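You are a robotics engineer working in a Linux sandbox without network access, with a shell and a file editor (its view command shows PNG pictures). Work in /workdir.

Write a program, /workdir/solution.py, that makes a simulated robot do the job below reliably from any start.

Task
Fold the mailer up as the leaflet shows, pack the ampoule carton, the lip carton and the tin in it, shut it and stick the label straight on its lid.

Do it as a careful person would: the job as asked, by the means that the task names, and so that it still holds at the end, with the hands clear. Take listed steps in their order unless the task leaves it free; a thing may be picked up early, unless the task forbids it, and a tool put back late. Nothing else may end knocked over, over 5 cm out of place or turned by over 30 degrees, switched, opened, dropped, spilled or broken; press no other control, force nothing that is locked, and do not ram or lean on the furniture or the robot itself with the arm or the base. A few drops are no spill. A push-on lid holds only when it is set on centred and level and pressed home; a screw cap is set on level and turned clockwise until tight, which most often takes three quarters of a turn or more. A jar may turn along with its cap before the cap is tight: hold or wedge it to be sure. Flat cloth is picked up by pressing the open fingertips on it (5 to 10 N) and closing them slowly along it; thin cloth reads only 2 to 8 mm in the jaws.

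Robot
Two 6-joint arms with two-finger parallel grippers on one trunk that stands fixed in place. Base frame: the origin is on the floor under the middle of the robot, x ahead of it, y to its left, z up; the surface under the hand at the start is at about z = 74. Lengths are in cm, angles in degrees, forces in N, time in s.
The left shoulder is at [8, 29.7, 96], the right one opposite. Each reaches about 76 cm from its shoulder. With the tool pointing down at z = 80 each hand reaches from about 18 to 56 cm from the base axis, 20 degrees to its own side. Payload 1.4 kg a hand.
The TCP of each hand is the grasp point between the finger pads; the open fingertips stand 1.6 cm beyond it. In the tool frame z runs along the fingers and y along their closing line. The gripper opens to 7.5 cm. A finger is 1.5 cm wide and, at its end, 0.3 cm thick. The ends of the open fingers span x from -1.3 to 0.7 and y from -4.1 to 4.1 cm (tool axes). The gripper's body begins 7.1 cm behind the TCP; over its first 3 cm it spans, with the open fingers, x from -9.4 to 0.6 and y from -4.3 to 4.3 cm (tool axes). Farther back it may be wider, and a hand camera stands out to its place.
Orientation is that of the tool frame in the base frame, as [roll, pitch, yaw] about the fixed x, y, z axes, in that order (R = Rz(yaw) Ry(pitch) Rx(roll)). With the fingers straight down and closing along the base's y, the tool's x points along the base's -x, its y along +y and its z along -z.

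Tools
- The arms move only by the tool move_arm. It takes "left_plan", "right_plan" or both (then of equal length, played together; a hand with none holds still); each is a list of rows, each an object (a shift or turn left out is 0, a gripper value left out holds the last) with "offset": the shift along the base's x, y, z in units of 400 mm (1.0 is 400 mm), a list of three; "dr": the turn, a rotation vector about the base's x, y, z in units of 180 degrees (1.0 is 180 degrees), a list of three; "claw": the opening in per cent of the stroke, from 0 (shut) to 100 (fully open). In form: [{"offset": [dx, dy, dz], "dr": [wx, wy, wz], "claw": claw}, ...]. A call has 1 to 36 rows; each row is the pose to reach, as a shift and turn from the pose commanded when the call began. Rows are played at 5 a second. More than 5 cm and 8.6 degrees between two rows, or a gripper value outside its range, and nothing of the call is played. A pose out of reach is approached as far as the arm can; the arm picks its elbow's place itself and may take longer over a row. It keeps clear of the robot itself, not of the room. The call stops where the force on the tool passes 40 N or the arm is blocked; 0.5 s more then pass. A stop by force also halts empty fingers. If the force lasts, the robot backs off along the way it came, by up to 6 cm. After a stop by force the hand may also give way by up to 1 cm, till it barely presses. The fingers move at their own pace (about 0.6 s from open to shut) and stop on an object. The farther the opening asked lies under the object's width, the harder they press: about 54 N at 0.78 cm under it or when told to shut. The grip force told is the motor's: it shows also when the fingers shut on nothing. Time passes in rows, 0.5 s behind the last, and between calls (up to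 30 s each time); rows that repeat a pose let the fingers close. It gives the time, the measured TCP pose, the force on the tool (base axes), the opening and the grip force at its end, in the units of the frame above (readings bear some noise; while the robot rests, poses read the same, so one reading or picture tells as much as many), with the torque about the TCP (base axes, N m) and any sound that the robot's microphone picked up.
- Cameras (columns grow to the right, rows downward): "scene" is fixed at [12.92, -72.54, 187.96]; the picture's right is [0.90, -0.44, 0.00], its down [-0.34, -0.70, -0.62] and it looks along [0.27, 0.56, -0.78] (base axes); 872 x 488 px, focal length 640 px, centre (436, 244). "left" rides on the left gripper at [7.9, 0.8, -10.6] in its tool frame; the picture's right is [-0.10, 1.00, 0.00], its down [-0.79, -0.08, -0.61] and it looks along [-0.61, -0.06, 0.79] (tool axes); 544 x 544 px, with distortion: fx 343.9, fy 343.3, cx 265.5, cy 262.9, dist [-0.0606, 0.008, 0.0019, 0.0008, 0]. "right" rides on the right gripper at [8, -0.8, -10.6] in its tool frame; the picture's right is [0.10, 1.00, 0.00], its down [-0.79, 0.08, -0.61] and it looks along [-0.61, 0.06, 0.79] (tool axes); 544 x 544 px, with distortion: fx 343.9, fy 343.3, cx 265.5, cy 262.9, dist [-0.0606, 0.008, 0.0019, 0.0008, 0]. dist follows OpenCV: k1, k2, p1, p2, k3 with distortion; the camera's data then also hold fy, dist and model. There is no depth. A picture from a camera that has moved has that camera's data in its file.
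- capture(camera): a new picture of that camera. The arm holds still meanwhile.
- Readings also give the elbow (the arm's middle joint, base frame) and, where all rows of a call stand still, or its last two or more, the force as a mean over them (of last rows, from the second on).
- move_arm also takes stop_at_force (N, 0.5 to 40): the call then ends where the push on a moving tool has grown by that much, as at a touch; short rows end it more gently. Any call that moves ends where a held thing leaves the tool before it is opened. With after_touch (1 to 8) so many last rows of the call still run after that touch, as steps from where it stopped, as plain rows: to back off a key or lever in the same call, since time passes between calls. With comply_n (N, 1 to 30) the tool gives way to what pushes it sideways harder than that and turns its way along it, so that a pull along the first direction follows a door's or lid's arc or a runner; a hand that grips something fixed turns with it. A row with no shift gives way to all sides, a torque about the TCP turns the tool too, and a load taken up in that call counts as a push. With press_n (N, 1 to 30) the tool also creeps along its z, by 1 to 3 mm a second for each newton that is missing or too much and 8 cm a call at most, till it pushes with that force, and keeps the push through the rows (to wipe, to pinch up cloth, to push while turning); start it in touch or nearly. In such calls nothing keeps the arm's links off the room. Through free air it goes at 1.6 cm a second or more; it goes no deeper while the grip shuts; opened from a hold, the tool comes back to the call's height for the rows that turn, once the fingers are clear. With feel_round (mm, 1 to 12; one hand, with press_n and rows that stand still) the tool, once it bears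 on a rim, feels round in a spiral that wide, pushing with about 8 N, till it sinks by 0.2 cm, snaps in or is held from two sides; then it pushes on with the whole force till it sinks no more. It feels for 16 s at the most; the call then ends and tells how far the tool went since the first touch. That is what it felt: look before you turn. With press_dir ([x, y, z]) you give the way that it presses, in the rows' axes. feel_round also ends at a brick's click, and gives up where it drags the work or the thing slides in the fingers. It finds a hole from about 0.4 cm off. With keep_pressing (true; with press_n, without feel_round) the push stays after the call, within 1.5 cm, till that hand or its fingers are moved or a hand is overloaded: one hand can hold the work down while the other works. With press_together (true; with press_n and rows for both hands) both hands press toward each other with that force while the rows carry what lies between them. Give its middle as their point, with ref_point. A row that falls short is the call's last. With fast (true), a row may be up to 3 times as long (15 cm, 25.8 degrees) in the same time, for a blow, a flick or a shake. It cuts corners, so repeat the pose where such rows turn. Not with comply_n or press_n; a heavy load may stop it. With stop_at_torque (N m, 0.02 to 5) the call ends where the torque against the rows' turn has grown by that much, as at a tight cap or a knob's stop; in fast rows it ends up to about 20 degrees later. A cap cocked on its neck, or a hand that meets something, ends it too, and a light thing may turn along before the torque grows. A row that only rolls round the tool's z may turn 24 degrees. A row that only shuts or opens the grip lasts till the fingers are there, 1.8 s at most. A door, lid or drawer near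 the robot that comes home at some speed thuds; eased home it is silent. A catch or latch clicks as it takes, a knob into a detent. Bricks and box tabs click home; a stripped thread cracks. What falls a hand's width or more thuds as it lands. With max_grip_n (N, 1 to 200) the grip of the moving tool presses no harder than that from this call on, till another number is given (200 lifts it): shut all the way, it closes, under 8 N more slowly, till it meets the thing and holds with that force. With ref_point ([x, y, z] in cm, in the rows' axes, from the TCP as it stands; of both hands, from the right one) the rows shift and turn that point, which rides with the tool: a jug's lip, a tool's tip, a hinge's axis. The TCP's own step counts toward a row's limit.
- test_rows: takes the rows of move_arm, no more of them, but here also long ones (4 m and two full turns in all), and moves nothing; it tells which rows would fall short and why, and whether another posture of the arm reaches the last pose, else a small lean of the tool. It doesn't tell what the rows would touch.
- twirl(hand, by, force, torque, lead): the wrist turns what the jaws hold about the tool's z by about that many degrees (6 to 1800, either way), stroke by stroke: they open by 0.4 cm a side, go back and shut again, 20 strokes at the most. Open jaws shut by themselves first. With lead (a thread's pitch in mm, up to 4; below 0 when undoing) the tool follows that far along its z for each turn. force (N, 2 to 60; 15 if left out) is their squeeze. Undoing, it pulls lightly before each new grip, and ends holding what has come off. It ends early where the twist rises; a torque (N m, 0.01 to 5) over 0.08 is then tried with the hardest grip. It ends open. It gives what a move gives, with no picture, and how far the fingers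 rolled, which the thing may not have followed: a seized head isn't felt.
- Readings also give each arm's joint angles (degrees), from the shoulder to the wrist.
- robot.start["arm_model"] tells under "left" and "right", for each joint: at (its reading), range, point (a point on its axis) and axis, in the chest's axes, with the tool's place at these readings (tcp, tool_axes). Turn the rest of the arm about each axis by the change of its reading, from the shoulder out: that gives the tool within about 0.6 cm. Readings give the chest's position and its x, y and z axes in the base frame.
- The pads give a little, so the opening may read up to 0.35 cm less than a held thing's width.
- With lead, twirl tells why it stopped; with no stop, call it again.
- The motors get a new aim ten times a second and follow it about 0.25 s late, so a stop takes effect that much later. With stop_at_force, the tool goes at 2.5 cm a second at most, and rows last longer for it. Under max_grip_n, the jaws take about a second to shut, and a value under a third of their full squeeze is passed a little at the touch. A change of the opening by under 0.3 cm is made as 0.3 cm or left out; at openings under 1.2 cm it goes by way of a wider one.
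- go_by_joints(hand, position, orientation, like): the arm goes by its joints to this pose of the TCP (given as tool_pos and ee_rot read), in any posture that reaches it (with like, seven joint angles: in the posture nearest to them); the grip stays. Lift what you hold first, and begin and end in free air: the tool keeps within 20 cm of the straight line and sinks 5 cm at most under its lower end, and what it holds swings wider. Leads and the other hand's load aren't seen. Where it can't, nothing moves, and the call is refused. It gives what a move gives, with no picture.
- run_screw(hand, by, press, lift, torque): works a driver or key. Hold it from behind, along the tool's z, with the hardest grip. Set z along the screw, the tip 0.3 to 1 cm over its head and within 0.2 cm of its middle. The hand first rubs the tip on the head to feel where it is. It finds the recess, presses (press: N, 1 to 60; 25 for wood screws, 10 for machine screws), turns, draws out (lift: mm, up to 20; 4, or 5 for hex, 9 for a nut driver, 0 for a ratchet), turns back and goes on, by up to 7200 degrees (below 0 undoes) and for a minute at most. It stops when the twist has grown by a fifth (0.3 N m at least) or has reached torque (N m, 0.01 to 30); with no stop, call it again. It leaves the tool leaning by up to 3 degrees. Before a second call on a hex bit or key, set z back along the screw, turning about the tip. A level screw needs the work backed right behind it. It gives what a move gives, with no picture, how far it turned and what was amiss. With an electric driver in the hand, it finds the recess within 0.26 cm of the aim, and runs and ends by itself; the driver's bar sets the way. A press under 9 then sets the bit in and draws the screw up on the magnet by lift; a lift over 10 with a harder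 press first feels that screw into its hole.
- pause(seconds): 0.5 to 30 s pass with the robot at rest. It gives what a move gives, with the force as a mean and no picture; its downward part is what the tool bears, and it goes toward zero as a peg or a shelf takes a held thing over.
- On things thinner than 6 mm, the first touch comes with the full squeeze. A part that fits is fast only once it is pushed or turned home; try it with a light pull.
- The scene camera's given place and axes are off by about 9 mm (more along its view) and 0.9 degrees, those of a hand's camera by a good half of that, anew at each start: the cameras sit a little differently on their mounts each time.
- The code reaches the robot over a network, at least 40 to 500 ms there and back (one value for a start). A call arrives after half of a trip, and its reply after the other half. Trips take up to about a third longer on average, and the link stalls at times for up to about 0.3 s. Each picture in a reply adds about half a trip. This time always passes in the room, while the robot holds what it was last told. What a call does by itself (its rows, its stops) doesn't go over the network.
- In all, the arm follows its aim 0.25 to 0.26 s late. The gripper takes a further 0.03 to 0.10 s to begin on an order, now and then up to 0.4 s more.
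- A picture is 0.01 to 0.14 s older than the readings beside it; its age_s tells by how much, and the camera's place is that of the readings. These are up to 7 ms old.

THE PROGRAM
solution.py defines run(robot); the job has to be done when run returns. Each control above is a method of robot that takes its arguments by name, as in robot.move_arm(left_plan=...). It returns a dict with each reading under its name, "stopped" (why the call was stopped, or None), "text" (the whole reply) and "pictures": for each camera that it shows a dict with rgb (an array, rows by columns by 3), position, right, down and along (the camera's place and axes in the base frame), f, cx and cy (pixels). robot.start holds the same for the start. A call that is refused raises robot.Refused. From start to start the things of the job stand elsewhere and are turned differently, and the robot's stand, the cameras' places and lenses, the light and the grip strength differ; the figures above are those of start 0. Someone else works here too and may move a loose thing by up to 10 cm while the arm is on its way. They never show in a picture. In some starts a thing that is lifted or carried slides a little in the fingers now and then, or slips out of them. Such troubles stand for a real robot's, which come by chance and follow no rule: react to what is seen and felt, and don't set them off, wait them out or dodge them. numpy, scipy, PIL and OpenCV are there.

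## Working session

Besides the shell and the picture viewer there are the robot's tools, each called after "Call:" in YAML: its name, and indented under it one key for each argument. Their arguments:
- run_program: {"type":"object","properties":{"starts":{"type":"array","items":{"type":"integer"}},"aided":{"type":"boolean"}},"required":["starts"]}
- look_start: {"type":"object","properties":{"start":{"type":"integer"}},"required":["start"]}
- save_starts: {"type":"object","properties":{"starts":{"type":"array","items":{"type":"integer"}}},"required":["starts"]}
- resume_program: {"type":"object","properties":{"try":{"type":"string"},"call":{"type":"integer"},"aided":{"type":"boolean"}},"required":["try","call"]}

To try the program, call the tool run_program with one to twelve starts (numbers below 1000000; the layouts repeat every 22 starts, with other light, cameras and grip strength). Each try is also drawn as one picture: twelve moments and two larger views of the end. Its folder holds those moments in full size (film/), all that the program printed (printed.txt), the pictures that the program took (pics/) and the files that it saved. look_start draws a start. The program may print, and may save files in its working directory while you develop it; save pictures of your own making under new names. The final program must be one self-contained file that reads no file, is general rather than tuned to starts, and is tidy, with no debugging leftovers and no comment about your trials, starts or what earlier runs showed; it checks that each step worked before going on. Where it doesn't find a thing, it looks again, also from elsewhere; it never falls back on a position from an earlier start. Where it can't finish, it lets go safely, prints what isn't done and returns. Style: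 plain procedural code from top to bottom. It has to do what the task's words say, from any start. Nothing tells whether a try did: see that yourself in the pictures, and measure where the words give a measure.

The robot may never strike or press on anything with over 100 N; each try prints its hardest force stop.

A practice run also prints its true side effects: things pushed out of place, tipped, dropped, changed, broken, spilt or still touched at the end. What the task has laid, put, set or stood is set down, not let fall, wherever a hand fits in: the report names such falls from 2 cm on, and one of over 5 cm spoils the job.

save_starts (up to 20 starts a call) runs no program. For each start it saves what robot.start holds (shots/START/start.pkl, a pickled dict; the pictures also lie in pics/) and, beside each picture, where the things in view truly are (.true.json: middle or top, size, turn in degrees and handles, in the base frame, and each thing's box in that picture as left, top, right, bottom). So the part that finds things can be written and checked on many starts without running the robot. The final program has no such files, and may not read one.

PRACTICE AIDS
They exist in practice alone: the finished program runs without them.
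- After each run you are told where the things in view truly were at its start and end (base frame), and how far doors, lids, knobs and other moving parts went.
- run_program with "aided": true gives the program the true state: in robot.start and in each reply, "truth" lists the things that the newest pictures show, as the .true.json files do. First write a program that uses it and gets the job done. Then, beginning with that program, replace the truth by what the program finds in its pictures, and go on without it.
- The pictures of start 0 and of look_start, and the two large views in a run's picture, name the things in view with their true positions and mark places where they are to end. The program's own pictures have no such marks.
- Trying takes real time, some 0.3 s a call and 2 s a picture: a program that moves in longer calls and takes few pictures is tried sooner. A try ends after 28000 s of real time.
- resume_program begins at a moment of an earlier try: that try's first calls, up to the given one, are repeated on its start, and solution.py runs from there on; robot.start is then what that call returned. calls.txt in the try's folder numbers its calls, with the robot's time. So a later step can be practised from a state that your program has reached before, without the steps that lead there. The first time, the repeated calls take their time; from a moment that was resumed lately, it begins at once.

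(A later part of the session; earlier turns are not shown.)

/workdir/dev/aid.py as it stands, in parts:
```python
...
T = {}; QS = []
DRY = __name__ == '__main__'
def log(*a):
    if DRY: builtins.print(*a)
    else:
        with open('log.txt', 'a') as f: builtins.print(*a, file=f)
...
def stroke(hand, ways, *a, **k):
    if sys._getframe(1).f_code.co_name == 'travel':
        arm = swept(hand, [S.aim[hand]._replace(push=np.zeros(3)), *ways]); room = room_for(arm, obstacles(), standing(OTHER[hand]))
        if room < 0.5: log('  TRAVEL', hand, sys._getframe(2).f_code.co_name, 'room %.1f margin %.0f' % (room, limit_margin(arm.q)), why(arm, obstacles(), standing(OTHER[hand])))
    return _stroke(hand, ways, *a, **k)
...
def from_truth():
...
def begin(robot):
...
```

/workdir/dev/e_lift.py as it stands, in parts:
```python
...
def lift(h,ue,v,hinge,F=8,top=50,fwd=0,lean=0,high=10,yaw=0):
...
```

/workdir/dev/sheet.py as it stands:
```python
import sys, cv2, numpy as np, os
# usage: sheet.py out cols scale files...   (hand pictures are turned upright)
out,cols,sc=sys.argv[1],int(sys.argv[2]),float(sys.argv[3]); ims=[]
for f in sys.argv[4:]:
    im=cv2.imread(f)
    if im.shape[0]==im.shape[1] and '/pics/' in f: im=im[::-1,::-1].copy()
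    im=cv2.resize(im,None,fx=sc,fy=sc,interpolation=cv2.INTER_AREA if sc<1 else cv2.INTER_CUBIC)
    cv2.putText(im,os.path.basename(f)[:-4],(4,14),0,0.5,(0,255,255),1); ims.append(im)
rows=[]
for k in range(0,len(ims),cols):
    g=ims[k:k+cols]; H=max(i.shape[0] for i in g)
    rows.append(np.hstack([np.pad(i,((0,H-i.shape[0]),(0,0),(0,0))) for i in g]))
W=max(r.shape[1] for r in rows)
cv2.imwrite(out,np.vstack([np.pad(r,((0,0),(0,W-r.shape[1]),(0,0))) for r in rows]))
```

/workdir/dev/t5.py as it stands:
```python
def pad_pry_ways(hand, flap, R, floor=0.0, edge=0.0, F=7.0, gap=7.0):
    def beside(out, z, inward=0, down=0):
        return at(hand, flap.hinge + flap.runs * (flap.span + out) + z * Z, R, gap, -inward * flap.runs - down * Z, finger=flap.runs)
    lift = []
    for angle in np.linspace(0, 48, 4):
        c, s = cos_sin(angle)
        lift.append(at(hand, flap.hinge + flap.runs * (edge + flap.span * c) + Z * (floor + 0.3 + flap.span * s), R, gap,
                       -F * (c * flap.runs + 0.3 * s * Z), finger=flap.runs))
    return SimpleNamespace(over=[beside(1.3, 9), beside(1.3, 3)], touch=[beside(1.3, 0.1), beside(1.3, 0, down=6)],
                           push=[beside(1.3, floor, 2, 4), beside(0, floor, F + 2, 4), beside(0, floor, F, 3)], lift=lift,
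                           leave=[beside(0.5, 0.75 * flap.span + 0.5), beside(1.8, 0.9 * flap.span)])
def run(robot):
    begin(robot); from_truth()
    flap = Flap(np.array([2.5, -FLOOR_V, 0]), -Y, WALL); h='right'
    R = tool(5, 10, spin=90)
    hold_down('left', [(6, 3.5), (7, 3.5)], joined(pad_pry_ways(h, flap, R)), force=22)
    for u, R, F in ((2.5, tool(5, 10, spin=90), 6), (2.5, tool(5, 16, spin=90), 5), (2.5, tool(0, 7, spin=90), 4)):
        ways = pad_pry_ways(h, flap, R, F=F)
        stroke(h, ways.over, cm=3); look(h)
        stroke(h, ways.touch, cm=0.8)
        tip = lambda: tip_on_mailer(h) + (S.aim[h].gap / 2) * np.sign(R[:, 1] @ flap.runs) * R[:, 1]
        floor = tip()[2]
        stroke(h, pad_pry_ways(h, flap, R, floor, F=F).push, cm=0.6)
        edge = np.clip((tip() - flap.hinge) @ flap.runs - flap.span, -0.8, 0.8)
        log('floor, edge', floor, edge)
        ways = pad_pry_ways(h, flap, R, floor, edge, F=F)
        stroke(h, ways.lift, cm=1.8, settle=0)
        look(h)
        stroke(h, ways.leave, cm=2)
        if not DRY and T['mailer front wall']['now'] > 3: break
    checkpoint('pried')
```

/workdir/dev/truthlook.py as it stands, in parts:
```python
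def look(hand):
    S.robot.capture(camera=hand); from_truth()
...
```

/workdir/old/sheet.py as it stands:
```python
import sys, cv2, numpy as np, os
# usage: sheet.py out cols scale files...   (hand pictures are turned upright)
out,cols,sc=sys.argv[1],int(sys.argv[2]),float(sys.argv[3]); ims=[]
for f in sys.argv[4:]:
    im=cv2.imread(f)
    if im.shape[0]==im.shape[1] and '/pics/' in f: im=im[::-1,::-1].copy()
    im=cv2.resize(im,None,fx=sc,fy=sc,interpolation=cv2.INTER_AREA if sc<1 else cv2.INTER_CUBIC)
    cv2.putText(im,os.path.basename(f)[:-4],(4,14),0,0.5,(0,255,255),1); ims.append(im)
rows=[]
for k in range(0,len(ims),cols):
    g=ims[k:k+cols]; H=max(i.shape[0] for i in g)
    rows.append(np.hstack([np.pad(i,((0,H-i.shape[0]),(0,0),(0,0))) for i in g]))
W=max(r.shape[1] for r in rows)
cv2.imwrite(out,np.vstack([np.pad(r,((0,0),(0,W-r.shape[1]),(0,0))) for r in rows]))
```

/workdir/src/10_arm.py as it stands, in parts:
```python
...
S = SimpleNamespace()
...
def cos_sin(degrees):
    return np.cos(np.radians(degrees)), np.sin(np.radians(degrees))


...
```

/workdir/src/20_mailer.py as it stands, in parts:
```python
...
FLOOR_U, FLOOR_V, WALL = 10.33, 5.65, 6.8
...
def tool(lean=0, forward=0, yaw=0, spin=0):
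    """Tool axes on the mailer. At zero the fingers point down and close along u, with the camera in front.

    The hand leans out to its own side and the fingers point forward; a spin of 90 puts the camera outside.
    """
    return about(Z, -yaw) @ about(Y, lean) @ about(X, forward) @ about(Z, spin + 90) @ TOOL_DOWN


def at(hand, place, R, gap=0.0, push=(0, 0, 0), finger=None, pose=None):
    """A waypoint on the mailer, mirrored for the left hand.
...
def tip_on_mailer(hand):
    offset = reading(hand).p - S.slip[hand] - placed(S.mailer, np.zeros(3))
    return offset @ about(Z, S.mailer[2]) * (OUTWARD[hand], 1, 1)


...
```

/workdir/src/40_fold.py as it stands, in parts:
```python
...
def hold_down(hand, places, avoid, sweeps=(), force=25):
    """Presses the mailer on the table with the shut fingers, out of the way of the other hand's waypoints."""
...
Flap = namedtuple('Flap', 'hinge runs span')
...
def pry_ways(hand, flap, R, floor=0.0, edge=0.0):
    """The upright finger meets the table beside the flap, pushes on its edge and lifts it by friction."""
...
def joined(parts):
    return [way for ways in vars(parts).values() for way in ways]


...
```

```bash
cd /workdir && dev/lg
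```

```text
runs/030_start1
#15 cap l 40.1,-6.2,-92 t0 
#16 hold_down l tip 6.0 3.3 2.3 err -0.0 -0.2 -0.0 F -0 0 1 g0.0 | 40.1,-6.2,-92 t0 
#17 hold_down l tip 6.4 3.0 -0.1 err 0.4 -0.5 -0.5 F 0 0 24 g0.0 | 40.1,-6.2,-92 t0 
#18 run r tip 2.5 -10.4 3.3 err -0.1 -0.1 -0.3 F 1 1 2 g7.0 | 40.1,-6.2,-92 t0 
#19 cap r 40.1,-6.2,-92 t0 
#20 run r tip 2.5 -10.6 0.7 err -0.1 -0.3 0.1 F -1 1 10 g6.98 | 40.1,-6.2,-92 t0 
#21 run r tip 2.6 -8.9 0.9 err 0.1 0.1 0.2 F 1 -6 6 g7.04 | 40.1,-6.2,-92 t0 
floor, edge 0.08248330495968137 -0.09310505853688955
#22 run r tip 1.8 -4.3 6.7 err -0.8 2.3 0.7 F 2 -2 -2 g7.0 | 40.2,-6.3,-91 t0 
#23 cap r 40.2,-6.3,-91 t0 
#24 run r tip 2.2 -11.1 6.9 err -0.1 -0.1 0.1 F -3 3 -2 g7.0 | 40.2,-6.3,-91 t0 
#25 run r tip 2.5 -10.6 3.6 err -0.1 -0.2 -0.4 F -0 1 2 g7.0 | 40.2,-6.3,-91 t0 
#26 cap r 40.2,-6.3,-91 t0 
#27 run r tip 2.6 -10.7 1.1 err -0.0 -0.3 0.1 F 0 -2 12 g6.96 | 40.2,-6.3,-91 t0 
#28 run r tip 2.6 -9.0 1.3 err 0.0 0.1 0.2 F 0 -7 6 g7.02 | 40.3,-6.3,-91 t0 
floor, edge 0.13225757814254724 -0.0634035096383796
#29 run r tip 2.1 -5.1 7.2 err -0.5 1.7 0.7 F 3 -2 -4 g7.0 | 40.4,-6.3,-91 t0 
#30 cap r 40.4,-6.3,-91 t0 
#31 run r tip 2.6 -11.2 7.2 err -0.0 -0.1 0.1 F -2 3 -1 g7.0 | 40.4,-6.3,-91 t0 
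#32 run r tip 2.5 -10.4 3.4 err -0.0 -0.1 -0.0 F -0 -1 2 g7.0 | 40.4,-6.3,-91 t0 
#33 cap r 40.4,-6.3,-91 t0 
#34 run r tip 2.6 -10.5 0.4 err 0.1 -0.2 0.0 F -1 1 10 g6.98 | 40.4,-6.3,-91 t0 
#35 run r tip 2.7 -9.1 0.5 err 0.2 -0.1 0.1 F 1 -5 5 g7.02 | 40.4,-6.3,-91 t0 
floor, edge 0.01406087312134513 0.10931565263232823
#36 run r tip 2.1 -5.3 6.1 err -0.4 1.5 0.4 F 0 -1 -2 g7.0 | 40.4,-6.3,-91 t0 
#37 cap r 40.4,-6.3,-91 t0 
#38 run r tip 2.5 -10.7 6.6 err 0.0 0.0 0.1 F -2 3 -1 g7.0 | 40.4,-6.3,-91 t0 
== CHECKPOINT pried call 38 t=58.6
```

```bash
cd /workdir && python3 - <<'E'
s=open('dev/t5.py').read()
s=s.replace("push=[beside(1.3, floor, 2, 4), beside(0, floor, F + 2, 4), beside(0, floor, F, 3)], lift=lift,","push=[beside(1.3, floor, 2, 5), beside(0, floor, 7, 5)], seat=[beside(0, floor, 4, 12), beside(0, floor, F, 20)], lift=lift,")
s=s.replace("        floor = tip()[2]\n","        floor = tip()[2]; log('touch', tip())\n")
s=s.replace("        edge = np.clip(","        log('push', tip())\n        stroke(h, pad_pry_ways(h, flap, R, floor, F=F).seat, cm=0.6); log('seat', tip())\n        edge = np.clip(")
s=s.replace("[(6, 3.5), (7, 3.5)]","[(0, 3.5), (1, 3.5), (2, 3.5)]")
s=s.replace("stroke(h, ways.lift, cm=1.8, settle=0)","stroke(h, ways.lift[:2], cm=1.8, settle=0); log(T.get('mailer front wall',{}).get('now')); stroke(h, ways.lift[2:], cm=1.8, settle=0)")
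s=s.replace("(2.5, tool(5, 10, spin=90), 6), (2.5, tool(5, 16, spin=90), 5), (2.5, tool(0, 7, spin=90), 4)","(2.5, tool(3, 9, spin=90), 6), (2.5, tool(0, 7, spin=90), 3.5)")
open('dev/t5.py','w').write(s)
E
dev/mk dev/t5.py -r runs/024_start1/cp_straight.pkl -d 1 | tail -1; dev/lg 024 'pry' | head -40
```

```text
dry ok 34.6 s 23 calls 5 looks
runs/024_start1
#18 pry r tip 2.3 -14.1 3.0 err -0.2 -0.0 0.0 F -1 0 3 g0.0 | 40.1,-6.2,-92 t0 
#20 pry r tip 2.4 -14.3 0.2 err -0.1 -0.2 0.2 F 2 -1 14 g0.0 | 40.1,-6.2,-92 t0 
#21 pry r tip 2.6 -12.4 0.2 err 0.1 0.3 0.1 F 2 -8 6 g0.0 | 40.2,-6.2,-92 t0 
#22 pry r tip 1.5 -6.8 6.3 err -1.0 3.4 0.8 F 1 -2 -2 g0.0 | 40.3,-6.2,-92 t0 
#23 pry r tip 2.4 -14.5 3.9 err -0.1 0.0 -0.2 F 0 1 2 g0.0 | 40.3,-6.2,-92 t0 
#59 pry r tip 25.8 -0.2 3.0 err -0.2 -0.2 -0.0 F -0 -1 1 g0.0 | 40.3,-6.3,-92 t0 
#61 pry r tip 25.9 -0.4 -0.1 err -0.1 -0.4 -0.1 F -1 0 8 g0.0 | 40.3,-6.3,-92 t0 
#62 pry r tip 24.4 -0.3 -0.0 err -0.3 -0.3 0.1 F 8 -3 1 g0.0 | 40.3,-6.3,-92 t0 
#63 pry r tip 22.0 -0.2 5.4 err -0.1 -0.2 0.1 F 4 1 1 g0.0 | 40.3,-6.3,-92 t0 riw:28 rwT:22
#64 pry r tip 26.4 -0.1 3.9 err -0.0 -0.1 -0.2 F -1 1 1 g0.0 | 40.3,-6.3,-92 t0 riw:8 rwT:5
#76 pry r tip 16.5 8.5 3.1 err -0.2 -0.0 0.1 F 1 -0 1 g0.0 | 40.3,-6.3,-92 t0 riw:16 rwT:7
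#78 pry r tip 16.6 8.3 -0.1 err -0.1 -0.2 -0.1 F 0 1 9 g0.0 | 40.3,-6.3,-92 t0 riw:16 rwT:7
#79 pry r tip 14.9 8.3 0.1 err -0.5 -0.2 0.2 F 7 -4 1 g0.0 | 40.3,-6.3,-92 t0 riw:16 rwT:7
#80 pry r tip 12.9 8.3 4.2 err -0.3 -0.2 0.2 F 5 -1 2 g0.0 | 40.3,-6.3,-92 t0 rbe:52 riw:16 rwT:7
#81 pry r tip 17.5 8.2 2.9 err 0.3 -0.3 -0.2 F -0 -2 2 g0.0 | 40.3,-6.3,-92 t0 rbe:22 riw:16 rwT:7
#93 pry l tip 26.0 -0.2 2.9 err 0.1 -0.2 -0.1 F -1 0 1 g0.0 | 40.3,-6.3,-92 t0 rbe:96 rwT:7
#95 pry l tip 26.1 -0.1 -0.1 err 0.1 -0.1 -0.1 F -1 2 11 g0.0 | 40.3,-6.3,-92 t0 rbe:96 rwT:7
#96 pry l tip 24.3 -0.1 0.0 err -0.4 -0.1 0.2 F 8 -3 0 g0.0 | 40.3,-6.3,-92 t0 rbe:96 rwT:7
#97 pry l tip 21.8 -0.0 5.5 err -0.2 -0.0 0.2 F 5 -1 0 g0.0 | 40.3,-6.3,-92 t0 liw:32 lwT:20 rbe:96 rwT:7
#98 pry l tip 26.5 -0.1 3.9 err 0.1 -0.1 -0.2 F -3 2 1 g0.0 | 40.3,-6.3,-92 t0 liw:11 lwT:5 rbe:96 rwT:7
#110 pry l tip 16.7 8.6 2.6 err -0.0 0.1 -0.4 F -0 2 2 g0.0 | 40.3,-6.3,-92 t0 liw:14 lwT:6 rbe:96 rwT:7
#112 pry l tip 16.6 8.4 0.0 err -0.1 -0.1 0.0 F 1 -2 10 g0.0 | 40.3,-6.3,-92 t0 liw:14 lwT:6 rbe:96 rwT:7
#113 pry l tip 14.9 8.5 0.2 err -0.5 0.0 0.2 F 9 -2 4 g0.0 | 40.3,-6.3,-92 t0 liw:14 lwT:6 rbe:96 rwT:7
#114 pry l tip 13.3 8.5 4.0 err 0.1 0.0 -0.1 F 10 -10 3 g0.0 | 40.3,-6.3,-92 t0 lbe:48 liw:14 lwT:6 rbe:96 rwT:7
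#115 pry l tip 17.6 8.7 3.1 err 0.4 0.2 0.0 F -3 7 -2 g0.0 | 40.3,-6.3,-92 t0 lbe:20 liw:14 lwT:6 rbe:96 rwT:7
```

Call:
resume_program:
  try: "runs/024_start1"
  call: 12
  aided: true

```text
start 1: the program ran to its end; ended at 55 s after 23 calls; force stops 0; side effects: gift is still touched; picture: runs/031_start1/film.png
truly, at the start (base frame, cm): mailer middle [40.7, -3.7, 74.1], turned -99.0 degrees; ampoule carton middle [54.5, 28.5, 75.2], turned -88.0 degrees; mailer inside top [41.1, -3.8, 74.3], turned -99.0 degrees; lip carton middle [36.5, 28.5, 75.2], turned -88.0 degrees; tin middle [43.8, 28.5, 75.2], turned -90.0 degrees; label middle [47.0, -42.6, 81.5], turned -90.0 degrees; label feeder middle [51.3, -42.6, 77.7], turned -90.0 degrees; mailer right inner wall middle [37.5, -24.7, 74.1], turned to 0.0 degrees (shut 90.0, open 0.0); mailer right wall top middle [38.1, -21.0, 74.1], turned to 0.0 degrees (shut 90.0, open 0.0); goods tray middle [47.0, 28.5, 74.6], turned -90.0 degrees; mailer right outer wall middle [38.7, -17.3, 74.1], turned to -0.0 degrees (shut 90.0, open 0.0); mailer right front ear middle [30.0, -14.8, 74.1], turned to -0.0 degrees (shut 90.0, open 0.0); mailer right back ear middle [47.6, -17.4, 74.1], turned to 0.0 degrees (shut 90.0, open 0.0); mailer left inner wall middle [43.9, 17.2, 74.1], turned to 0.0 degrees (shut 90.0, open 0.0); mailer left front ear middle [33.8, 10.0, 74.1], turned to -0.0 degrees (shut 90.0, open 0.0); mailer left wall top middle [43.4, 13.6, 74.1], turned to 0.0 degrees (shut 90.0, open 0.0)
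truly, at the end (base frame, cm): mailer middle [40.1, -6.2, 74.1], turned -92.0 degrees; ampoule carton middle [54.5, 28.5, 75.2], turned -88.0 degrees; mailer inside top [40.5, -6.2, 74.3], turned -92.0 degrees; lip carton middle [36.5, 28.5, 75.2], turned -88.0 degrees; tin middle [43.8, 28.5, 75.2], turned -90.0 degrees; label middle [47.0, -42.6, 81.5], turned -90.0 degrees; mailer back wall middle [49.1, -6.6, 74.1], turned to 0.0 degrees (shut 90.0, open 0.0); mailer front wall middle [31.1, -5.8, 74.2], turned to 0.4 degrees (shut 90.0, open 0.0); mailer left back ear middle [49.5, 5.9, 74.2], turned to 0.1 degrees (shut 90.0, open 0.0); mailer left outer wall middle [40.6, 7.5, 74.2], turned to 0.0 degrees (shut 90.0, open 0.0); mailer right front ear middle [30.6, -18.4, 74.2], turned to 0.0 degrees (shut 90.0, open 0.0); mailer lid middle [58.0, -7.0, 74.2], turned to -0.0 degrees (shut 90.0, open 0.0); mailer left wall top middle [40.8, 11.2, 74.2], turned to 0.2 degrees (shut 90.0, open 0.0); mailer left front ear middle [31.7, 6.6, 74.2], turned to 0.0 degrees (shut 90.0, open 0.0); mailer right back ear middle [48.5, -19.1, 74.2], turned to 0.2 degrees (shut 90.0, open 0.0); mailer right outer wall middle [39.5, -20.0, 74.2], turned to 0.0 degrees (shut 90.0, open 0.0)
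truly, parts that move: mailer right inner wall turns from 90 (shut) to 0 (open) degrees: 0 at the start, 0 to 0 on the way, -0 at the end; mailer right wall top turns from 90 (shut) to 0 (open) degrees: 0 at the start, 0 to 0 on the way, -0 at the end; mailer right outer wall turns from 90 (shut) to 0 (open) degrees: -0 at the start, -0 to -0 on the way, 0 at the end; mailer right front ear turns from 90 (shut) to 0 (open) degrees: -0 at the start, -0 to -0 on the way, 0 at the end; mailer right back ear turns from 90 (shut) to 0 (open) degrees: 0 at the start, 0 to 0.2 on the way, 0.2 at the end; mailer left inner wall turns from 90 (shut) to 0 (open) degrees: 0 at the start, 0 to 0 on the way, -0 at the end; mailer left front ear turns from 90 (shut) to 0 (open) degrees: -0 at the start, -0 to -0 on the way, 0 at the end; mailer left wall top turns from 90 (shut) to 0 (open) degrees: 0 at the start, 0 to 0.2 on the way, 0.2 at the end
```

```bash
cd /workdir && dev/lg
```

```text
runs/031_start1
#15 cap l 40.1,-6.2,-92 t0 
#16 hold_down l tip 1.0 3.3 2.4 err -0.0 -0.2 0.0 F 1 -2 1 g0.0 | 40.1,-6.2,-92 t0 
#17 hold_down l tip 1.3 2.8 -0.2 err 0.3 -0.7 -0.7 F 1 -2 24 g0.0 | 40.1,-6.2,-92 t0 
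#18 run r tip 2.5 -10.4 3.3 err -0.1 -0.1 -0.3 F 1 1 2 g7.0 | 40.1,-6.2,-92 t0 
#19 cap r 40.1,-6.2,-92 t0 
#20 run r tip 2.5 -10.6 0.6 err -0.0 -0.3 0.0 F -0 0 11 g6.98 | 40.1,-6.2,-92 t0 
touch [  2.45 -14.08   0.01]
#21 run r tip 2.8 -9.4 0.6 err 0.2 -0.4 0.0 F 2 -11 9 g7.06 | 40.1,-6.2,-92 t0 
push [  2.74 -12.84   0.06]
#22 run r tip 2.7 -9.6 0.4 err 0.2 -0.6 -0.2 F -1 -5 25 g7.0 | 40.1,-6.2,-92 t0 
seat [  2.71 -13.08  -0.15]
floor, edge 0.012421044819488802 0.6287098057972118
#23 run r tip 1.1 -6.5 4.0 err -1.4 2.9 1.3 F -1 -0 -0 g7.0 | 40.1,-6.2,-92 t0 
0.1
#24 run r tip 1.8 -5.0 6.5 err -0.8 2.4 0.6 F 0 -2 -1 g7.0 | 40.1,-6.2,-92 t0 
#25 cap r 40.1,-6.2,-92 t0 
#26 run r tip 2.6 -10.9 6.9 err 0.0 -0.1 0.2 F -2 3 -0 g7.0 | 40.1,-6.2,-92 t0 
#27 run r tip 2.7 -10.5 3.3 err 0.2 -0.2 -0.2 F -1 -0 1 g7.0 | 40.1,-6.2,-92 t0 
#28 cap r 40.1,-6.2,-92 t0 
#29 run r tip 2.7 -10.5 0.4 err 0.2 -0.2 -0.0 F -0 -0 11 g6.98 | 40.1,-6.2,-92 t0 
touch [  2.71 -13.98  -0.02]
#30 run r tip 2.8 -8.9 0.5 err 0.3 0.1 0.1 F 2 -9 7 g7.06 | 40.1,-6.2,-92 t0 
push [  2.78 -12.35   0.1 ]
#31 run r tip 2.6 -9.3 0.2 err 0.1 -0.3 -0.2 F -0 -1 22 g6.98 | 40.1,-6.2,-92 t0 
seat [  2.61 -12.79  -0.18]
floor, edge -0.016877808424346774 0.3415730149217202
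#32 run r tip 1.6 -7.3 3.3 err -0.9 1.8 0.7 F -3 1 -2 g7.0 | 40.1,-6.2,-92 t0 
0.4
#33 run r tip 2.0 -5.5 6.1 err -0.5 1.5 0.3 F -5 2 -3 g7.0 | 40.1,-6.2,-92 t0 
#34 cap r 40.1,-6.2,-92 t0 
#35 run r tip 2.5 -10.8 6.7 err -0.0 -0.1 0.2 F -3 3 -1 g7.0 | 40.1,-6.2,-92 t0 
== CHECKPOINT pried call 35 t=54.9
```

```bash
cd /workdir && cat > dev/t2.py <<'E'
def run(robot):
    global VERBOSE
    begin(robot); from_truth()
    flap = Flap(np.array([2.5, -FLOOR_V, 0]), -Y, WALL); h='right'
    R = tool(0, spin=90)
    hold_down('left', [(0, 2), (0, 3)], joined(pry_ways(h, flap, R)), force=22)
    VERBOSE = 0
    for u, R, F in ((2.5, tool(0, spin=90), 3.5), (2.5, tool(0, -8, spin=90), 6), (2.5, tool(0, 5, spin=90), 6)):
        flap = Flap(np.array([u, -FLOOR_V, 0]), -Y, WALL)
        ways = pry_ways(h, flap, R)
        stroke(h, ways.over, cm=3); look(h)
        stroke(h, ways.touch, cm=0.8)
        floor = tip_on_mailer(h)[2]
        stroke(h, pry_ways(h, flap, R, floor).push, cm=0.6)
        edge = np.clip((tip_on_mailer(h) - flap.hinge) @ flap.runs - flap.span - 0.3, -0.8, 0.8)
        look(h)
        for angle in (-2, 0, 1.5, 3, 4.5, 6, 7.5, 9, 11, 13, 16, 20, 26):
            c, s = cos_sin(angle)
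            stroke(h, [at(h, flap.hinge + flap.runs * (0.3 + edge + flap.span * c) + Z * (floor + 0.3 + flap.span * s), R, push=-F * (c * flap.runs + 0.3 * s * Z))], settle=0)
            w = T.get('mailer front wall', {})
            log(angle, S.reply['time_s'], tip_on_mailer(h), S.reply['right_ft_force'], w.get('now'), 'edge z %.2f' % (6.8 * np.sin(np.radians(w.get('now', 0)))), w.get('centre'), S.reply['right_joint angles'])
            if not DRY and tip_on_mailer(h)[1] > -11.3: break
            if angle in (3, 6): look(h)
        stroke(h, ways.leave, cm=2)
        if not DRY and T['mailer front wall']['now'] > 3: break
E
dev/mk dev/t2.py -r runs/024_start1/cp_straight.pkl -d 1 | tail -1
```

```text
dry ok 72.0 s 68 calls 13 looks
```

Call:
resume_program:
  try: "runs/024_start1"
  call: 12
  aided: true

```text
start 1: the program crashed; ended at 37 s after 9 calls; force stops 1, the hardest at 40 N; side effects: gift is still touched; picture: runs/032_start1/film.png
truly, at the start (base frame, cm): mailer middle [40.7, -3.7, 74.1], turned -99.0 degrees; ampoule carton middle [54.5, 28.5, 75.2], turned -88.0 degrees; mailer inside top [41.1, -3.8, 74.3], turned -99.0 degrees; lip carton middle [36.5, 28.5, 75.2], turned -88.0 degrees; tin middle [43.8, 28.5, 75.2], turned -90.0 degrees; label middle [47.0, -42.6, 81.5], turned -90.0 degrees; label feeder middle [51.3, -42.6, 77.7], turned -90.0 degrees; mailer right inner wall middle [37.5, -24.7, 74.1], turned to 0.0 degrees (shut 90.0, open 0.0); mailer right wall top middle [38.1, -21.0, 74.1], turned to 0.0 degrees (shut 90.0, open 0.0); goods tray middle [47.0, 28.5, 74.6], turned -90.0 degrees; mailer right outer wall middle [38.7, -17.3, 74.1], turned to -0.0 degrees (shut 90.0, open 0.0);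 mailer right front ear middle [30.0, -14.8, 74.1], turned to -0.0 degrees (shut 90.0, open 0.0); mailer right back ear middle [47.6, -17.4, 74.1], turned to 0.0 degrees (shut 90.0, open 0.0); mailer left inner wall middle [43.9, 17.2, 74.1], turned to 0.0 degrees (shut 90.0, open 0.0); mailer left front ear middle [33.8, 10.0, 74.1], turned to -0.0 degrees (shut 90.0, open 0.0); mailer left wall top middle [43.4, 13.6, 74.1], turned to 0.0 degrees (shut 90.0, open 0.0)
truly, at the end (base frame, cm): mailer middle [40.2, -6.2, 74.2], turned -92.0 degrees; ampoule carton middle [54.5, 28.5, 75.2], turned -88.0 degrees; mailer inside top [40.6, -6.2, 74.3], turned -92.0 degrees; lip carton middle [36.5, 28.5, 75.2], turned -88.0 degrees; tin middle [43.8, 28.5, 75.2], turned -90.0 degrees; label middle [47.0, -42.6, 81.5], turned -90.0 degrees; mailer front wall middle [31.1, -5.9, 74.2], turned to -0.0 degrees (shut 90.0, open 0.0); mailer back wall middle [49.2, -6.6, 74.2], turned to 0.0 degrees (shut 90.0, open 0.0); mailer right front ear middle [30.8, -18.4, 74.2], turned to 0.0 degrees (shut 90.0, open 0.0); mailer left back ear middle [49.6, 5.9, 74.2], turned to 0.1 degrees (shut 90.0, open 0.0); mailer left outer wall middle [40.7, 7.5, 74.2], turned to 0.2 degrees (shut 90.0, open 0.0); mailer lid middle [58.1, -6.9, 74.2], turned to -0.0 degrees (shut 90.0, open 0.0); mailer right back ear middle [48.6, -19.1, 74.2], turned to 0.4 degrees (shut 90.0, open 0.0); mailer right outer wall middle [39.6, -19.9, 74.2], turned to 0.2 degrees (shut 90.0, open 0.0); mailer left front ear middle [31.8, 6.6, 74.2], turned to 0.1 degrees (shut 90.0, open 0.0); mailer left wall top middle [40.9, 11.3, 74.2], turned to 0.2 degrees (shut 90.0, open 0.0)
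truly, parts that move: mailer right inner wall turns from 90 (shut) to 0 (open) degrees: 0 at the start, 0 to 0 on the way, -0 at the end; mailer right wall top turns from 90 (shut) to 0 (open) degrees: 0 at the start, 0 to 0 on the way, -0 at the end; mailer right outer wall turns from 90 (shut) to 0 (open) degrees: -0 at the start, -0 to 0.2 on the way, 0.2 at the end; mailer right front ear turns from 90 (shut) to 0 (open) degrees: -0 at the start, -0 to -0 on the way, 0 at the end; mailer right back ear turns from 90 (shut) to 0 (open) degrees: 0 at the start, 0 to 0.4 on the way, 0.4 at the end; mailer left inner wall turns from 90 (shut) to 0 (open) degrees: 0 at the start, 0 to 0 on the way, -0 at the end; mailer left front ear turns from 90 (shut) to 0 (open) degrees: -0 at the start, -0 to 0.1 on the way, 0.1 at the end; mailer left wall top turns from 90 (shut) to 0 (open) degrees: 0 at the start, 0 to 0.2 on the way, 0.2 at the end
Traceback (most recent call last):
  File "solution.py", line 909, in run
    stroke(h, pry_ways(h, flap, R, floor).push, cm=0.6)
    ~~~~~~^^^^^^^^^^^^^^^^^^^^^^^^^^^^^^^^^^^^^^^^^^^^^
  File "solution.py", line 851, in stroke
    return _stroke(hand, ways, *a, **k)
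  File "solution.py", line 234, in stroke
    raise Failed(f'the {hand} hand was stopped on its way')
<run_path>.Failed: the right hand was stopped on its way
```

```bash
cd /workdir && dev/lg; ls runs/032*/pics
```

```text
runs/032_start1
  choose hold_down l {'place': (0, 3), 'lean': 45, 'forward': 0, 'yaw': -20} cost 22.0 margin 16 q3 38 room -0.2 (0.4s) cloud 16.0 ball 35 row 3/7 at [-28.  -3.   2.] table 4.0 beam 18.3 arm 0.3
#15 cap l 40.1,-6.2,-92 t0 
#16 hold_down l tip -0.2 2.9 2.4 err -0.2 -0.1 0.1 F -2 7 0 g0.0 | 40.1,-6.2,-92 t0 
#17 hold_down l tip 0.3 2.5 -0.3 err 0.3 -0.5 -0.7 F -1 5 24 g0.0 | 40.1,-6.2,-92 t0 
#19 cap r 40.1,-6.2,-92 t0 
   TEXT stopped in row 4 (left hand): the force on the tool passed its limit at 40 N (the readings are from after the stop); the commanded pose is now the measured one ['stopped in row 4 (left hand): 
  File "solution.py", line 909, in run
    stroke(h, pry_ways(h, flap, R, floor).push, cm=0.6)
    ~~~~~~^^^^^^^^^^^^^^^^^^^^^^^^^^^^^^^^^^^^^^^^^^^^^
  File "solution.py", line 851, in stroke
    return _stroke(hand, ways, *a, **k)
  File "solution.py", line 234, in stroke
    raise Failed(f'the {hand} hand was stopped on its way')
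<run_path>.Failed: the right hand was stopped on its way
017_scene.json
017_scene.png
021_left.json
021_left.png
026_right.json
026_right.png
```

```bash
cd /workdir && ls runs/032*/film runs/030*/film; cat runs/032*/calls.txt | tail -12; python3 dev/sheet.py v/a.png 2 1 $(ls runs/032*/film/*.png | tail -2) runs/032*/pics/026_right.png runs/030*/pics/026_right.png
```

```text
runs/030_start1/film:
00_21s.png
01_21s.png
02_21s.png
03_27s.png
04_32s.png
05_38s.png
06_38s.png
07_44s.png
08_49s.png
09_55s.png
10_55s.png
11_59s.png

runs/032_start1/film:
00_21s.png
01_21s.png
02_21s.png
03_21s.png
04_21s.png
05_28s.png
06_28s.png
07_33s.png
08_33s.png
09_33s.png
10_37s.png
11_37s.png
10 20.0 s move_arm
11 21.3 s move_arm
12 21.4 s capture
13 26.0 s move_arm
14 28.1 s move_arm
15 28.2 s capture
16 29.7 s move_arm
17 31.9 s move_arm
18 33.4 s move_arm
19 33.5 s capture
20 35.5 s move_arm
21 36.8 s move_arm
```

View /workdir/v/a.png

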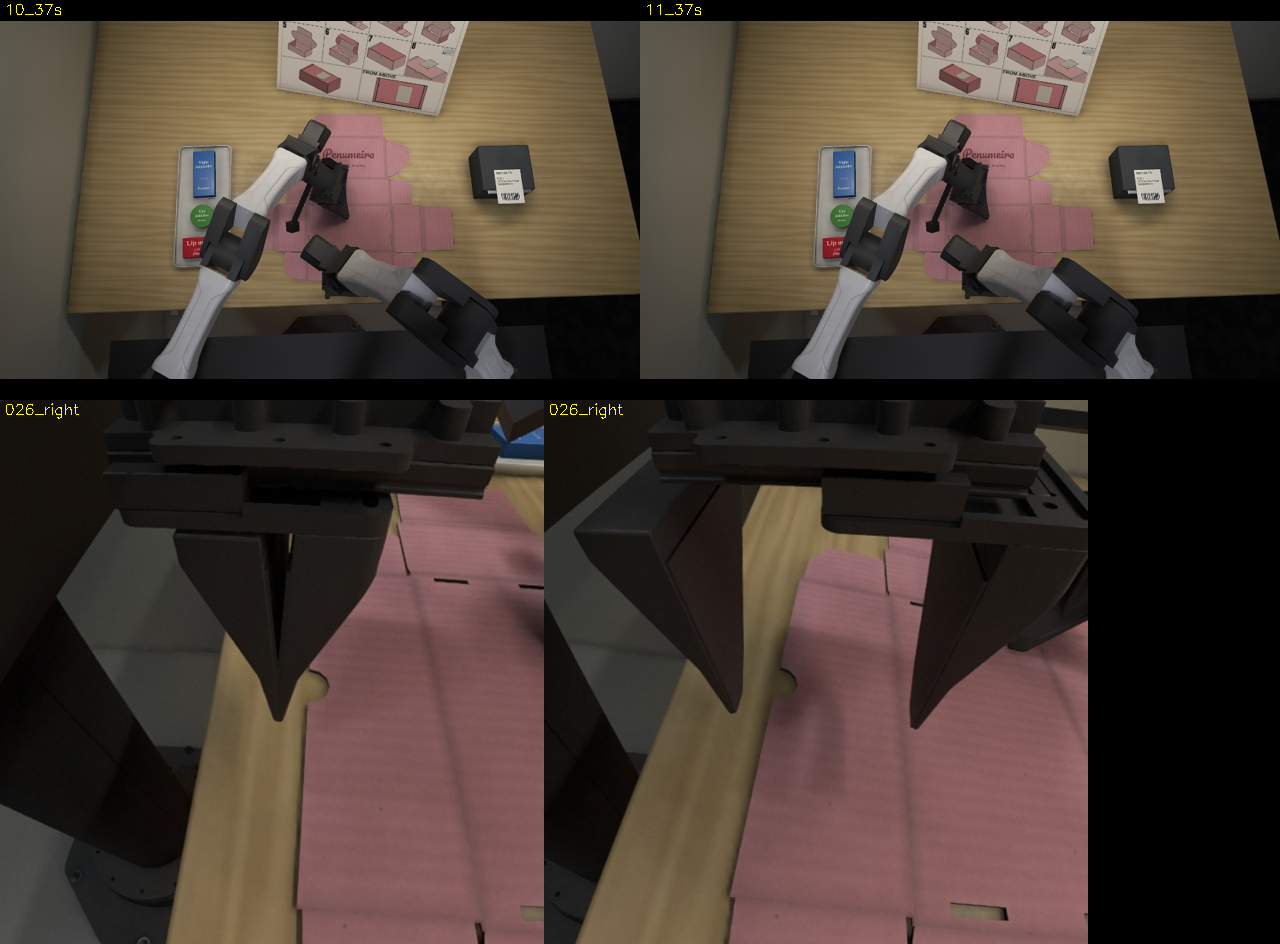

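```bash
cd /workdir && sed -i 's/\[(0, 2), (0, 3)\]/[(2, 3), (3, 3)]/; s/np.array(\[2.5, -FLOOR_V/np.array([5, -FLOOR_V/; s/(2.5, tool/(5, tool/g' dev/t2.py && dev/mk dev/t2.py -r runs/024_start1/cp_straight.pkl -d 1 -v | head -3
```

```text
--- start 1
  choose hold_down l {'place': (3, 3), 'lean': 35, 'forward': 10, 'yaw': -20} cost 0.2 margin 45 q3 70 room 1.4 (0.2s) 
-2 16.6 [  5.   -12.75  -0.04] [0.7, -0.8, -0.1] 0.1 edge z 0.01 [31.3, -5.0, 74.2] [-27.9, 5.2, 0.0, 99.1, 75.5, 90.8, -27.6]
```

Call:
resume_program:
  try: "runs/024_start1"
  call: 12
  aided: true

```text
start 1: the program crashed; ended at 70 s after 45 calls; force stops 1, the hardest at 40 N; side effects: gift is still touched; picture: runs/033_start1/film.png
truly, at the start (base frame, cm): mailer middle [40.7, -3.7, 74.1], turned -99.0 degrees; ampoule carton middle [54.5, 28.5, 75.2], turned -88.0 degrees; mailer inside top [41.1, -3.8, 74.3], turned -99.0 degrees; lip carton middle [36.5, 28.5, 75.2], turned -88.0 degrees; tin middle [43.8, 28.5, 75.2], turned -90.0 degrees; label middle [47.0, -42.6, 81.5], turned -90.0 degrees; label feeder middle [51.3, -42.6, 77.7], turned -90.0 degrees; mailer right inner wall middle [37.5, -24.7, 74.1], turned to 0.0 degrees (shut 90.0, open 0.0); mailer right wall top middle [38.1, -21.0, 74.1], turned to 0.0 degrees (shut 90.0, open 0.0); goods tray middle [47.0, 28.5, 74.6], turned -90.0 degrees; mailer right outer wall middle [38.7, -17.3, 74.1], turned to -0.0 degrees (shut 90.0, open 0.0); mailer right front ear middle [30.0, -14.8, 74.1], turned to -0.0 degrees (shut 90.0, open 0.0); mailer right back ear middle [47.6, -17.4, 74.1], turned to 0.0 degrees (shut 90.0, open 0.0); mailer left inner wall middle [43.9, 17.2, 74.1], turned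 to 0.0 degrees (shut 90.0, open 0.0); mailer left front ear middle [33.8, 10.0, 74.1], turned to -0.0 degrees (shut 90.0, open 0.0); mailer left wall top middle [43.4, 13.6, 74.1], turned to 0.0 degrees (shut 90.0, open 0.0)
truly, at the end (base frame, cm): mailer middle [40.9, -6.2, 74.1], turned -89.0 degrees; ampoule carton middle [54.5, 28.5, 75.2], turned -88.0 degrees; mailer inside top [41.3, -6.2, 74.3], turned -89.0 degrees; lip carton middle [36.5, 28.5, 75.2], turned -88.0 degrees; tin middle [43.8, 28.5, 75.2], turned -90.0 degrees; label middle [47.0, -42.6, 81.5], turned -90.0 degrees; mailer front wall middle [31.8, -6.4, 74.2], turned to 0.4 degrees (shut 90.0, open 0.0); mailer back wall middle [49.9, -6.1, 74.2], turned to 0.0 degrees (shut 90.0, open 0.0); mailer right front ear middle [32.1, -18.9, 74.2], turned to 0.0 degrees (shut 90.0, open 0.0); mailer left outer wall middle [40.6, 7.5, 74.2], turned to 0.4 degrees (shut 90.0, open 0.0); mailer left back ear middle [49.6, 6.4, 74.2], turned to 0.3 degrees (shut 90.0, open 0.0); mailer left wall top middle [40.6, 11.3, 74.2], turned to 0.1 degrees (shut 90.0, open 0.0); mailer left front ear middle [31.7, 6.2, 74.2], turned to 0.5 degrees (shut 90.0, open 0.0); mailer right outer wall middle [41.1, -20.0, 74.2], turned to 0.3 degrees (shut 90.0, open 0.0); mailer lid middle [58.8, -5.9, 74.2], turned to -0.0 degrees (shut 90.0, open 0.0); mailer left inner wall middle [40.5, 14.9, 74.2], turned to -0.0 degrees (shut 90.0, open 0.0)
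truly, parts that move: mailer right inner wall turns from 90 (shut) to 0 (open) degrees: 0 at the start, 0 to 0 on the way, -0 at the end; mailer right wall top turns from 90 (shut) to 0 (open) degrees: 0 at the start, 0 to 0 on the way, -0 at the end; mailer right outer wall turns from 90 (shut) to 0 (open) degrees: -0 at the start, -0 to 0.3 on the way, 0.3 at the end; mailer right front ear turns from 90 (shut) to 0 (open) degrees: -0 at the start, -0 to -0 on the way, 0 at the end; mailer right back ear turns from 90 (shut) to 0 (open) degrees: 0 at the start, 0 to 0.2 on the way, 0.2 at the end; mailer left inner wall turns from 90 (shut) to 0 (open) degrees: 0 at the start, 0 to 0 on the way, -0 at the end; mailer left front ear turns from 90 (shut) to 0 (open) degrees: -0 at the start, -0 to 0.5 on the way, 0.5 at the end; mailer left wall top turns from 90 (shut) to 0 (open) degrees: 0 at the start, 0 to 0.2 on the way, 0.1 at the end
Traceback (most recent call last):
  File "solution.py", line 914, in run
    stroke(h, [at(h, flap.hinge + flap.runs * (0.3 + edge + flap.span * c) + Z * (floor + 0.3 + flap.span * s), R, push=-F * (c * flap.runs + 0.3 * s * Z))], settle=0)
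    ~~~~~~^^^^^^^^^^^^^^^^^^^^^^^^^^^^^^^^^^^^^^^^^^^^^^^^^^^^^^^^^^^^^^^^^^^^^^^^^^^^^^^^^^^^^^^^^^^^^^^^^^^^^^^^^^^^^^^^^^^^^^^^^^^^^^^^^^^^^^^^^^^^^^^^^^^^^^^^^^^^^
  File "solution.py", line 851, in stroke
    return _stroke(hand, ways, *a, **k)
  File "solution.py", line 234, in stroke
    raise Failed(f'the {hand} hand was stopped on its way')
<run_path>.Failed: the right hand was stopped on its way
```

```bash
cd /workdir && dev/lg; ls runs/033*/pics
```

```text
runs/033_start1
#15 cap l 40.1,-6.2,-92 t0 
#16 hold_down l tip 2.9 2.8 2.4 err -0.1 -0.2 0.0 F 2 -4 2 g0.0 | 40.1,-6.2,-92 t0 
#17 hold_down l tip 3.3 2.3 -0.2 err 0.3 -0.7 -0.7 F -1 1 24 g0.0 | 40.1,-6.2,-92 t0 
#19 cap r 40.1,-6.2,-92 t0 
#22 cap r 40.3,-6.2,-92 t0 
-2 37.8 [  5.04 -12.72   0.09] [-4.6, -1.2, 1.7] -0.0 edge z -0.00 [31.2, -5.9, 74.1] [47.6, 31.3, 0.0, 121.0, 28.6, 90.0, -40.0]
0 38.6 [  5.03 -12.68   0.14] [-4.6, 0.7, -2.6] 0.0 edge z 0.00 [31.2, -5.9, 74.2] [47.5, 31.2, 0.0, 121.0, 28.6, 90.0, -40.2]
1.5 39.5 [  5.01 -12.68   0.33] [-3.0, 1.3, -3.0] 1.6 edge z 0.19 [31.2, -5.9, 74.2] [47.5, 30.8, 0.0, 121.0, 29.0, 90.0, -40.2]
3 40.3 [  5.04 -12.64   0.66] [-2.1, 0.7, -3.4] 4.2 edge z 0.50 [31.2, -5.9, 74.4] [47.5, 30.2, 0.0, 121.0, 29.4, 90.0, -40.2]
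#27 cap r 40.3,-6.2,-92 t0 fw:4
4.5 41.4 [  5.04 -12.62   0.76] [-2.7, 0.8, -3.8] 5.3 edge z 0.63 [31.2, -5.9, 74.5] [47.4, 30.0, 0.0, 121.0, 29.6, 90.0, -40.2]
6 42.2 [  5.03 -12.6    0.87] [-3.6, 1.1, -3.7] 6.0 edge z 0.71 [31.3, -5.9, 74.5] [47.4, 29.8, 0.0, 121.0, 29.8, 90.0, -40.2]
#30 cap r 40.3,-6.2,-92 t0 fw:6
7.5 43.3 [  4.43 -11.29   1.17] [-1.0, -0.4, -2.7] 0.5 edge z 0.06 [31.2, -5.9, 74.2] [47.0, 29.6, 0.0, 120.1, 28.4, 91.3, -40.4]
#34 cap r 40.3,-6.2,-92 t0 
#37 cap r 40.3,-6.2,-92 t0 
-2 51.8 [  5.03 -12.62   0.08] [-7.7, -1.4, -0.6] 0.7 edge z 0.08 [31.2, -5.9, 74.2] [44.8, 34.5, 0.0, 115.6, 35.2, 85.2, -43.6]
0 52.6 [  5.02 -12.61   0.25] [-5.8, -0.3, -2.4] 1.8 edge z 0.21 [31.3, -5.9, 74.3] [44.6, 34.4, 0.0, 115.3, 35.8, 85.0, -43.6]
1.5 53.5 [  5.03 -12.59   0.36] [-6.7, -1.1, -2.7] 2.8 edge z 0.33 [31.3, -5.9, 74.3] [44.6, 34.4, 0.0, 115.0, 36.3, 85.0, -43.6]
3 54.3 [  5.04 -12.57   0.5 ] [-6.2, -0.4, -2.7] 3.9 edge z 0.46 [31.3, -5.9, 74.4] [44.5, 34.4, 0.0, 114.6, 36.9, 85.0, -43.7]
#42 cap r 40.3,-6.2,-92 t0 fw:4
4.5 55.4 [  5.03 -12.54   0.65] [-2.8, 3.8, -5.8] 4.9 edge z 0.58 [31.3, -5.9, 74.4] [44.5, 34.1, 0.0, 114.6, 37.1, 85.0, -43.7]
6 56.2 [  5.04 -12.53   0.77] [-5.0, 0.9, -3.7] 6.2 edge z 0.73 [31.3, -5.9, 74.5] [44.5, 33.9, 0.0, 114.6, 37.3, 85.0, -43.7]
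#45 cap r 40.3,-6.2,-92 t0 fw:6
7.5 57.4 [  5.04 -12.5    0.89] [-5.3, 1.0, -4.1] 7.1 edge z 0.84 [31.3, -5.9, 74.6] [44.5, 33.7, 0.0, 114.6, 37.4, 85.0, -43.7]
9 58.4 [  5.05 -12.45   1.13] [-3.6, 3.4, -5.3] 8.9 edge z 1.05 [31.3, -5.9, 74.7] [44.4, 33.3, 0.0, 114.6, 37.7, 85.0, -43.7]
11 59.2 [  5.05 -12.46   1.25] [-5.7, 1.1, -4.8] 10.1 edge z 1.19 [31.3, -5.9, 74.7] [44.4, 33.0, 0.0, 114.6, 37.9, 85.0, -43.7]
13 60.1 [  5.07 -12.43   1.3 ] [-5.9, 0.5, -5.7] 10.4 edge z 1.23 [31.3, -6.0, 74.8] [44.3, 33.0, 0.0, 114.5, 38.1, 85.0, -44.1]
16 60.9 [ 3.55 -9.06  2.41] [0.0, 0.7, -3.3] 0.0 edge z 0.00 [31.3, -6.0, 74.1] [43.3, 31.6, 0.0, 112.4, 35.2, 87.3, -45.1]
#53 cap r 40.3,-6.2,-92 t0 
#56 cap r 40.6,-6.2,-91 t0 
   TEXT stopped in row 1 (left hand): the force on the tool passed its limit at 40 N (the readings are from after the stop); the commanded pose is now the measured one ['stopped in row 1 (left hand): 
  File "solution.py", line 914, in run
    stroke(h, [at(h, flap.hinge + flap.runs * (0.3 + edge + flap.span * c) + Z * (floor + 0.3 + flap.span * s), R, push=-F * (c * flap.runs + 0.3 * s * Z))], settle=0)
    ~~~~~~^^^^^^^^^^^^^^^^^^^^^^^^^^^^^^^^^^^^^^^^^^^^^^^^^^^^^^^^^^^^^^^^^^^^^^^^^^^^^^^^^^^^^^^^^^^^^^^^^^^^^^^^^^^^^^^^^^^^^^^^^^^^^^^^^^^^^^^^^^^^^^^^^^^^^^^^^^^^^
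  File "solution.py", line 851, in stroke
    return _stroke(hand, ways, *a, **k)
  File "solution.py", line 234, in stroke
    raise Failed(f'the {hand} hand was stopped on its way')
<run_path>.Failed: the right hand was stopped on its way
017_scene.json
017_scene.png
021_left.json
021_left.png
026_right.json
026_right.png
029_right.json
029_right.png
035_right.json
035_right.png
038_right.json
038_right.png
043_right.json
043_right.png
047_right.json
047_right.png
052_right.json
052_right.png
056_right.json
056_right.png
065_right.json
065_right.png
069_right.json
069_right.png
```

```bash
cd /workdir && cat > dev/t2.py <<'E'
def run(robot):
    global VERBOSE
    begin(robot); from_truth()
    flap = Flap(np.array([5.5, -FLOOR_V, 0]), -Y, WALL); h='right'
    R = tool(0, spin=90)
    hold_down('left', [(2, 3), (3, 3)], joined(pry_ways(h, flap, R)), force=20)
    stroke('left', [S.aim['left']._replace(push=S.aim['left'].push - 3.5 * X)])
    VERBOSE = 0
    for u, R, F, gap in ((5.5, tool(0, 7, spin=90), 5.5, 7), (5.5, tool(0, -10, spin=90), 9, 0)):
        flap = Flap(np.array([u, -FLOOR_V, 0]), -Y, WALL)
        off = 0 if gap else 0.3
        def way(r, z, inward=0, down=0, angle=0):
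            c, s = cos_sin(angle)
            return at(h, flap.hinge + flap.runs * (r + off) + z * Z, R, gap, -inward * flap.runs - down * Z, finger=flap.runs)
        tip = lambda: tip_on_mailer(h) + (gap / 2) * np.sign(R[:, 1] @ flap.runs) * R[:, 1]
        stroke(h, [way(8.1, 9), way(8.1, 3)], cm=3); look(h)
        stroke(h, [way(8.1, 0.1), way(8.1, 0, 0, 6)], cm=0.8)
        floor = tip()[2]
        stroke(h, [way(8.1, floor, 2, 4), way(6.8, floor, min(F + 2, 9), 3), way(6.8, floor, F, 3)], cm=0.6)
        edge = np.clip((tip() - flap.hinge) @ flap.runs - flap.span - off, -0.8, 0.8)
        look(h); log('floor edge', floor, edge)
        for angle in (-2, 1, 4, 7, 10, 13, 16, 20, 26, 34, 44):
            c, s = cos_sin(angle)
            stroke(h, [way(edge + 6.8 * c, floor + 0.3 + 6.8 * s, F * c)], settle=0)
            w = T.get('mailer front wall', {})
            log(angle, S.reply['time_s'], tip(), S.reply['right_ft_force'], w.get('now'), 'edge z %.2f cmd %.2f' % (6.8 * np.sin(np.radians(w.get('now', 0))), floor + 0.3 + 6.8 * s), S.reply['left_ft_force'])
            if not DRY and angle > 3 and w.get('now', 0) < 1: break
        stroke(h, [way(8.5, 5), way(9, 8)], cm=2); look(h)
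        if not DRY and T['mailer front wall']['now'] > 3: break
E
dev/mk dev/t2.py -r runs/024_start1/cp_straight.pkl -d 1 | tail -1
```

```text
dry ok 48.8 s 42 calls 7 looks
```

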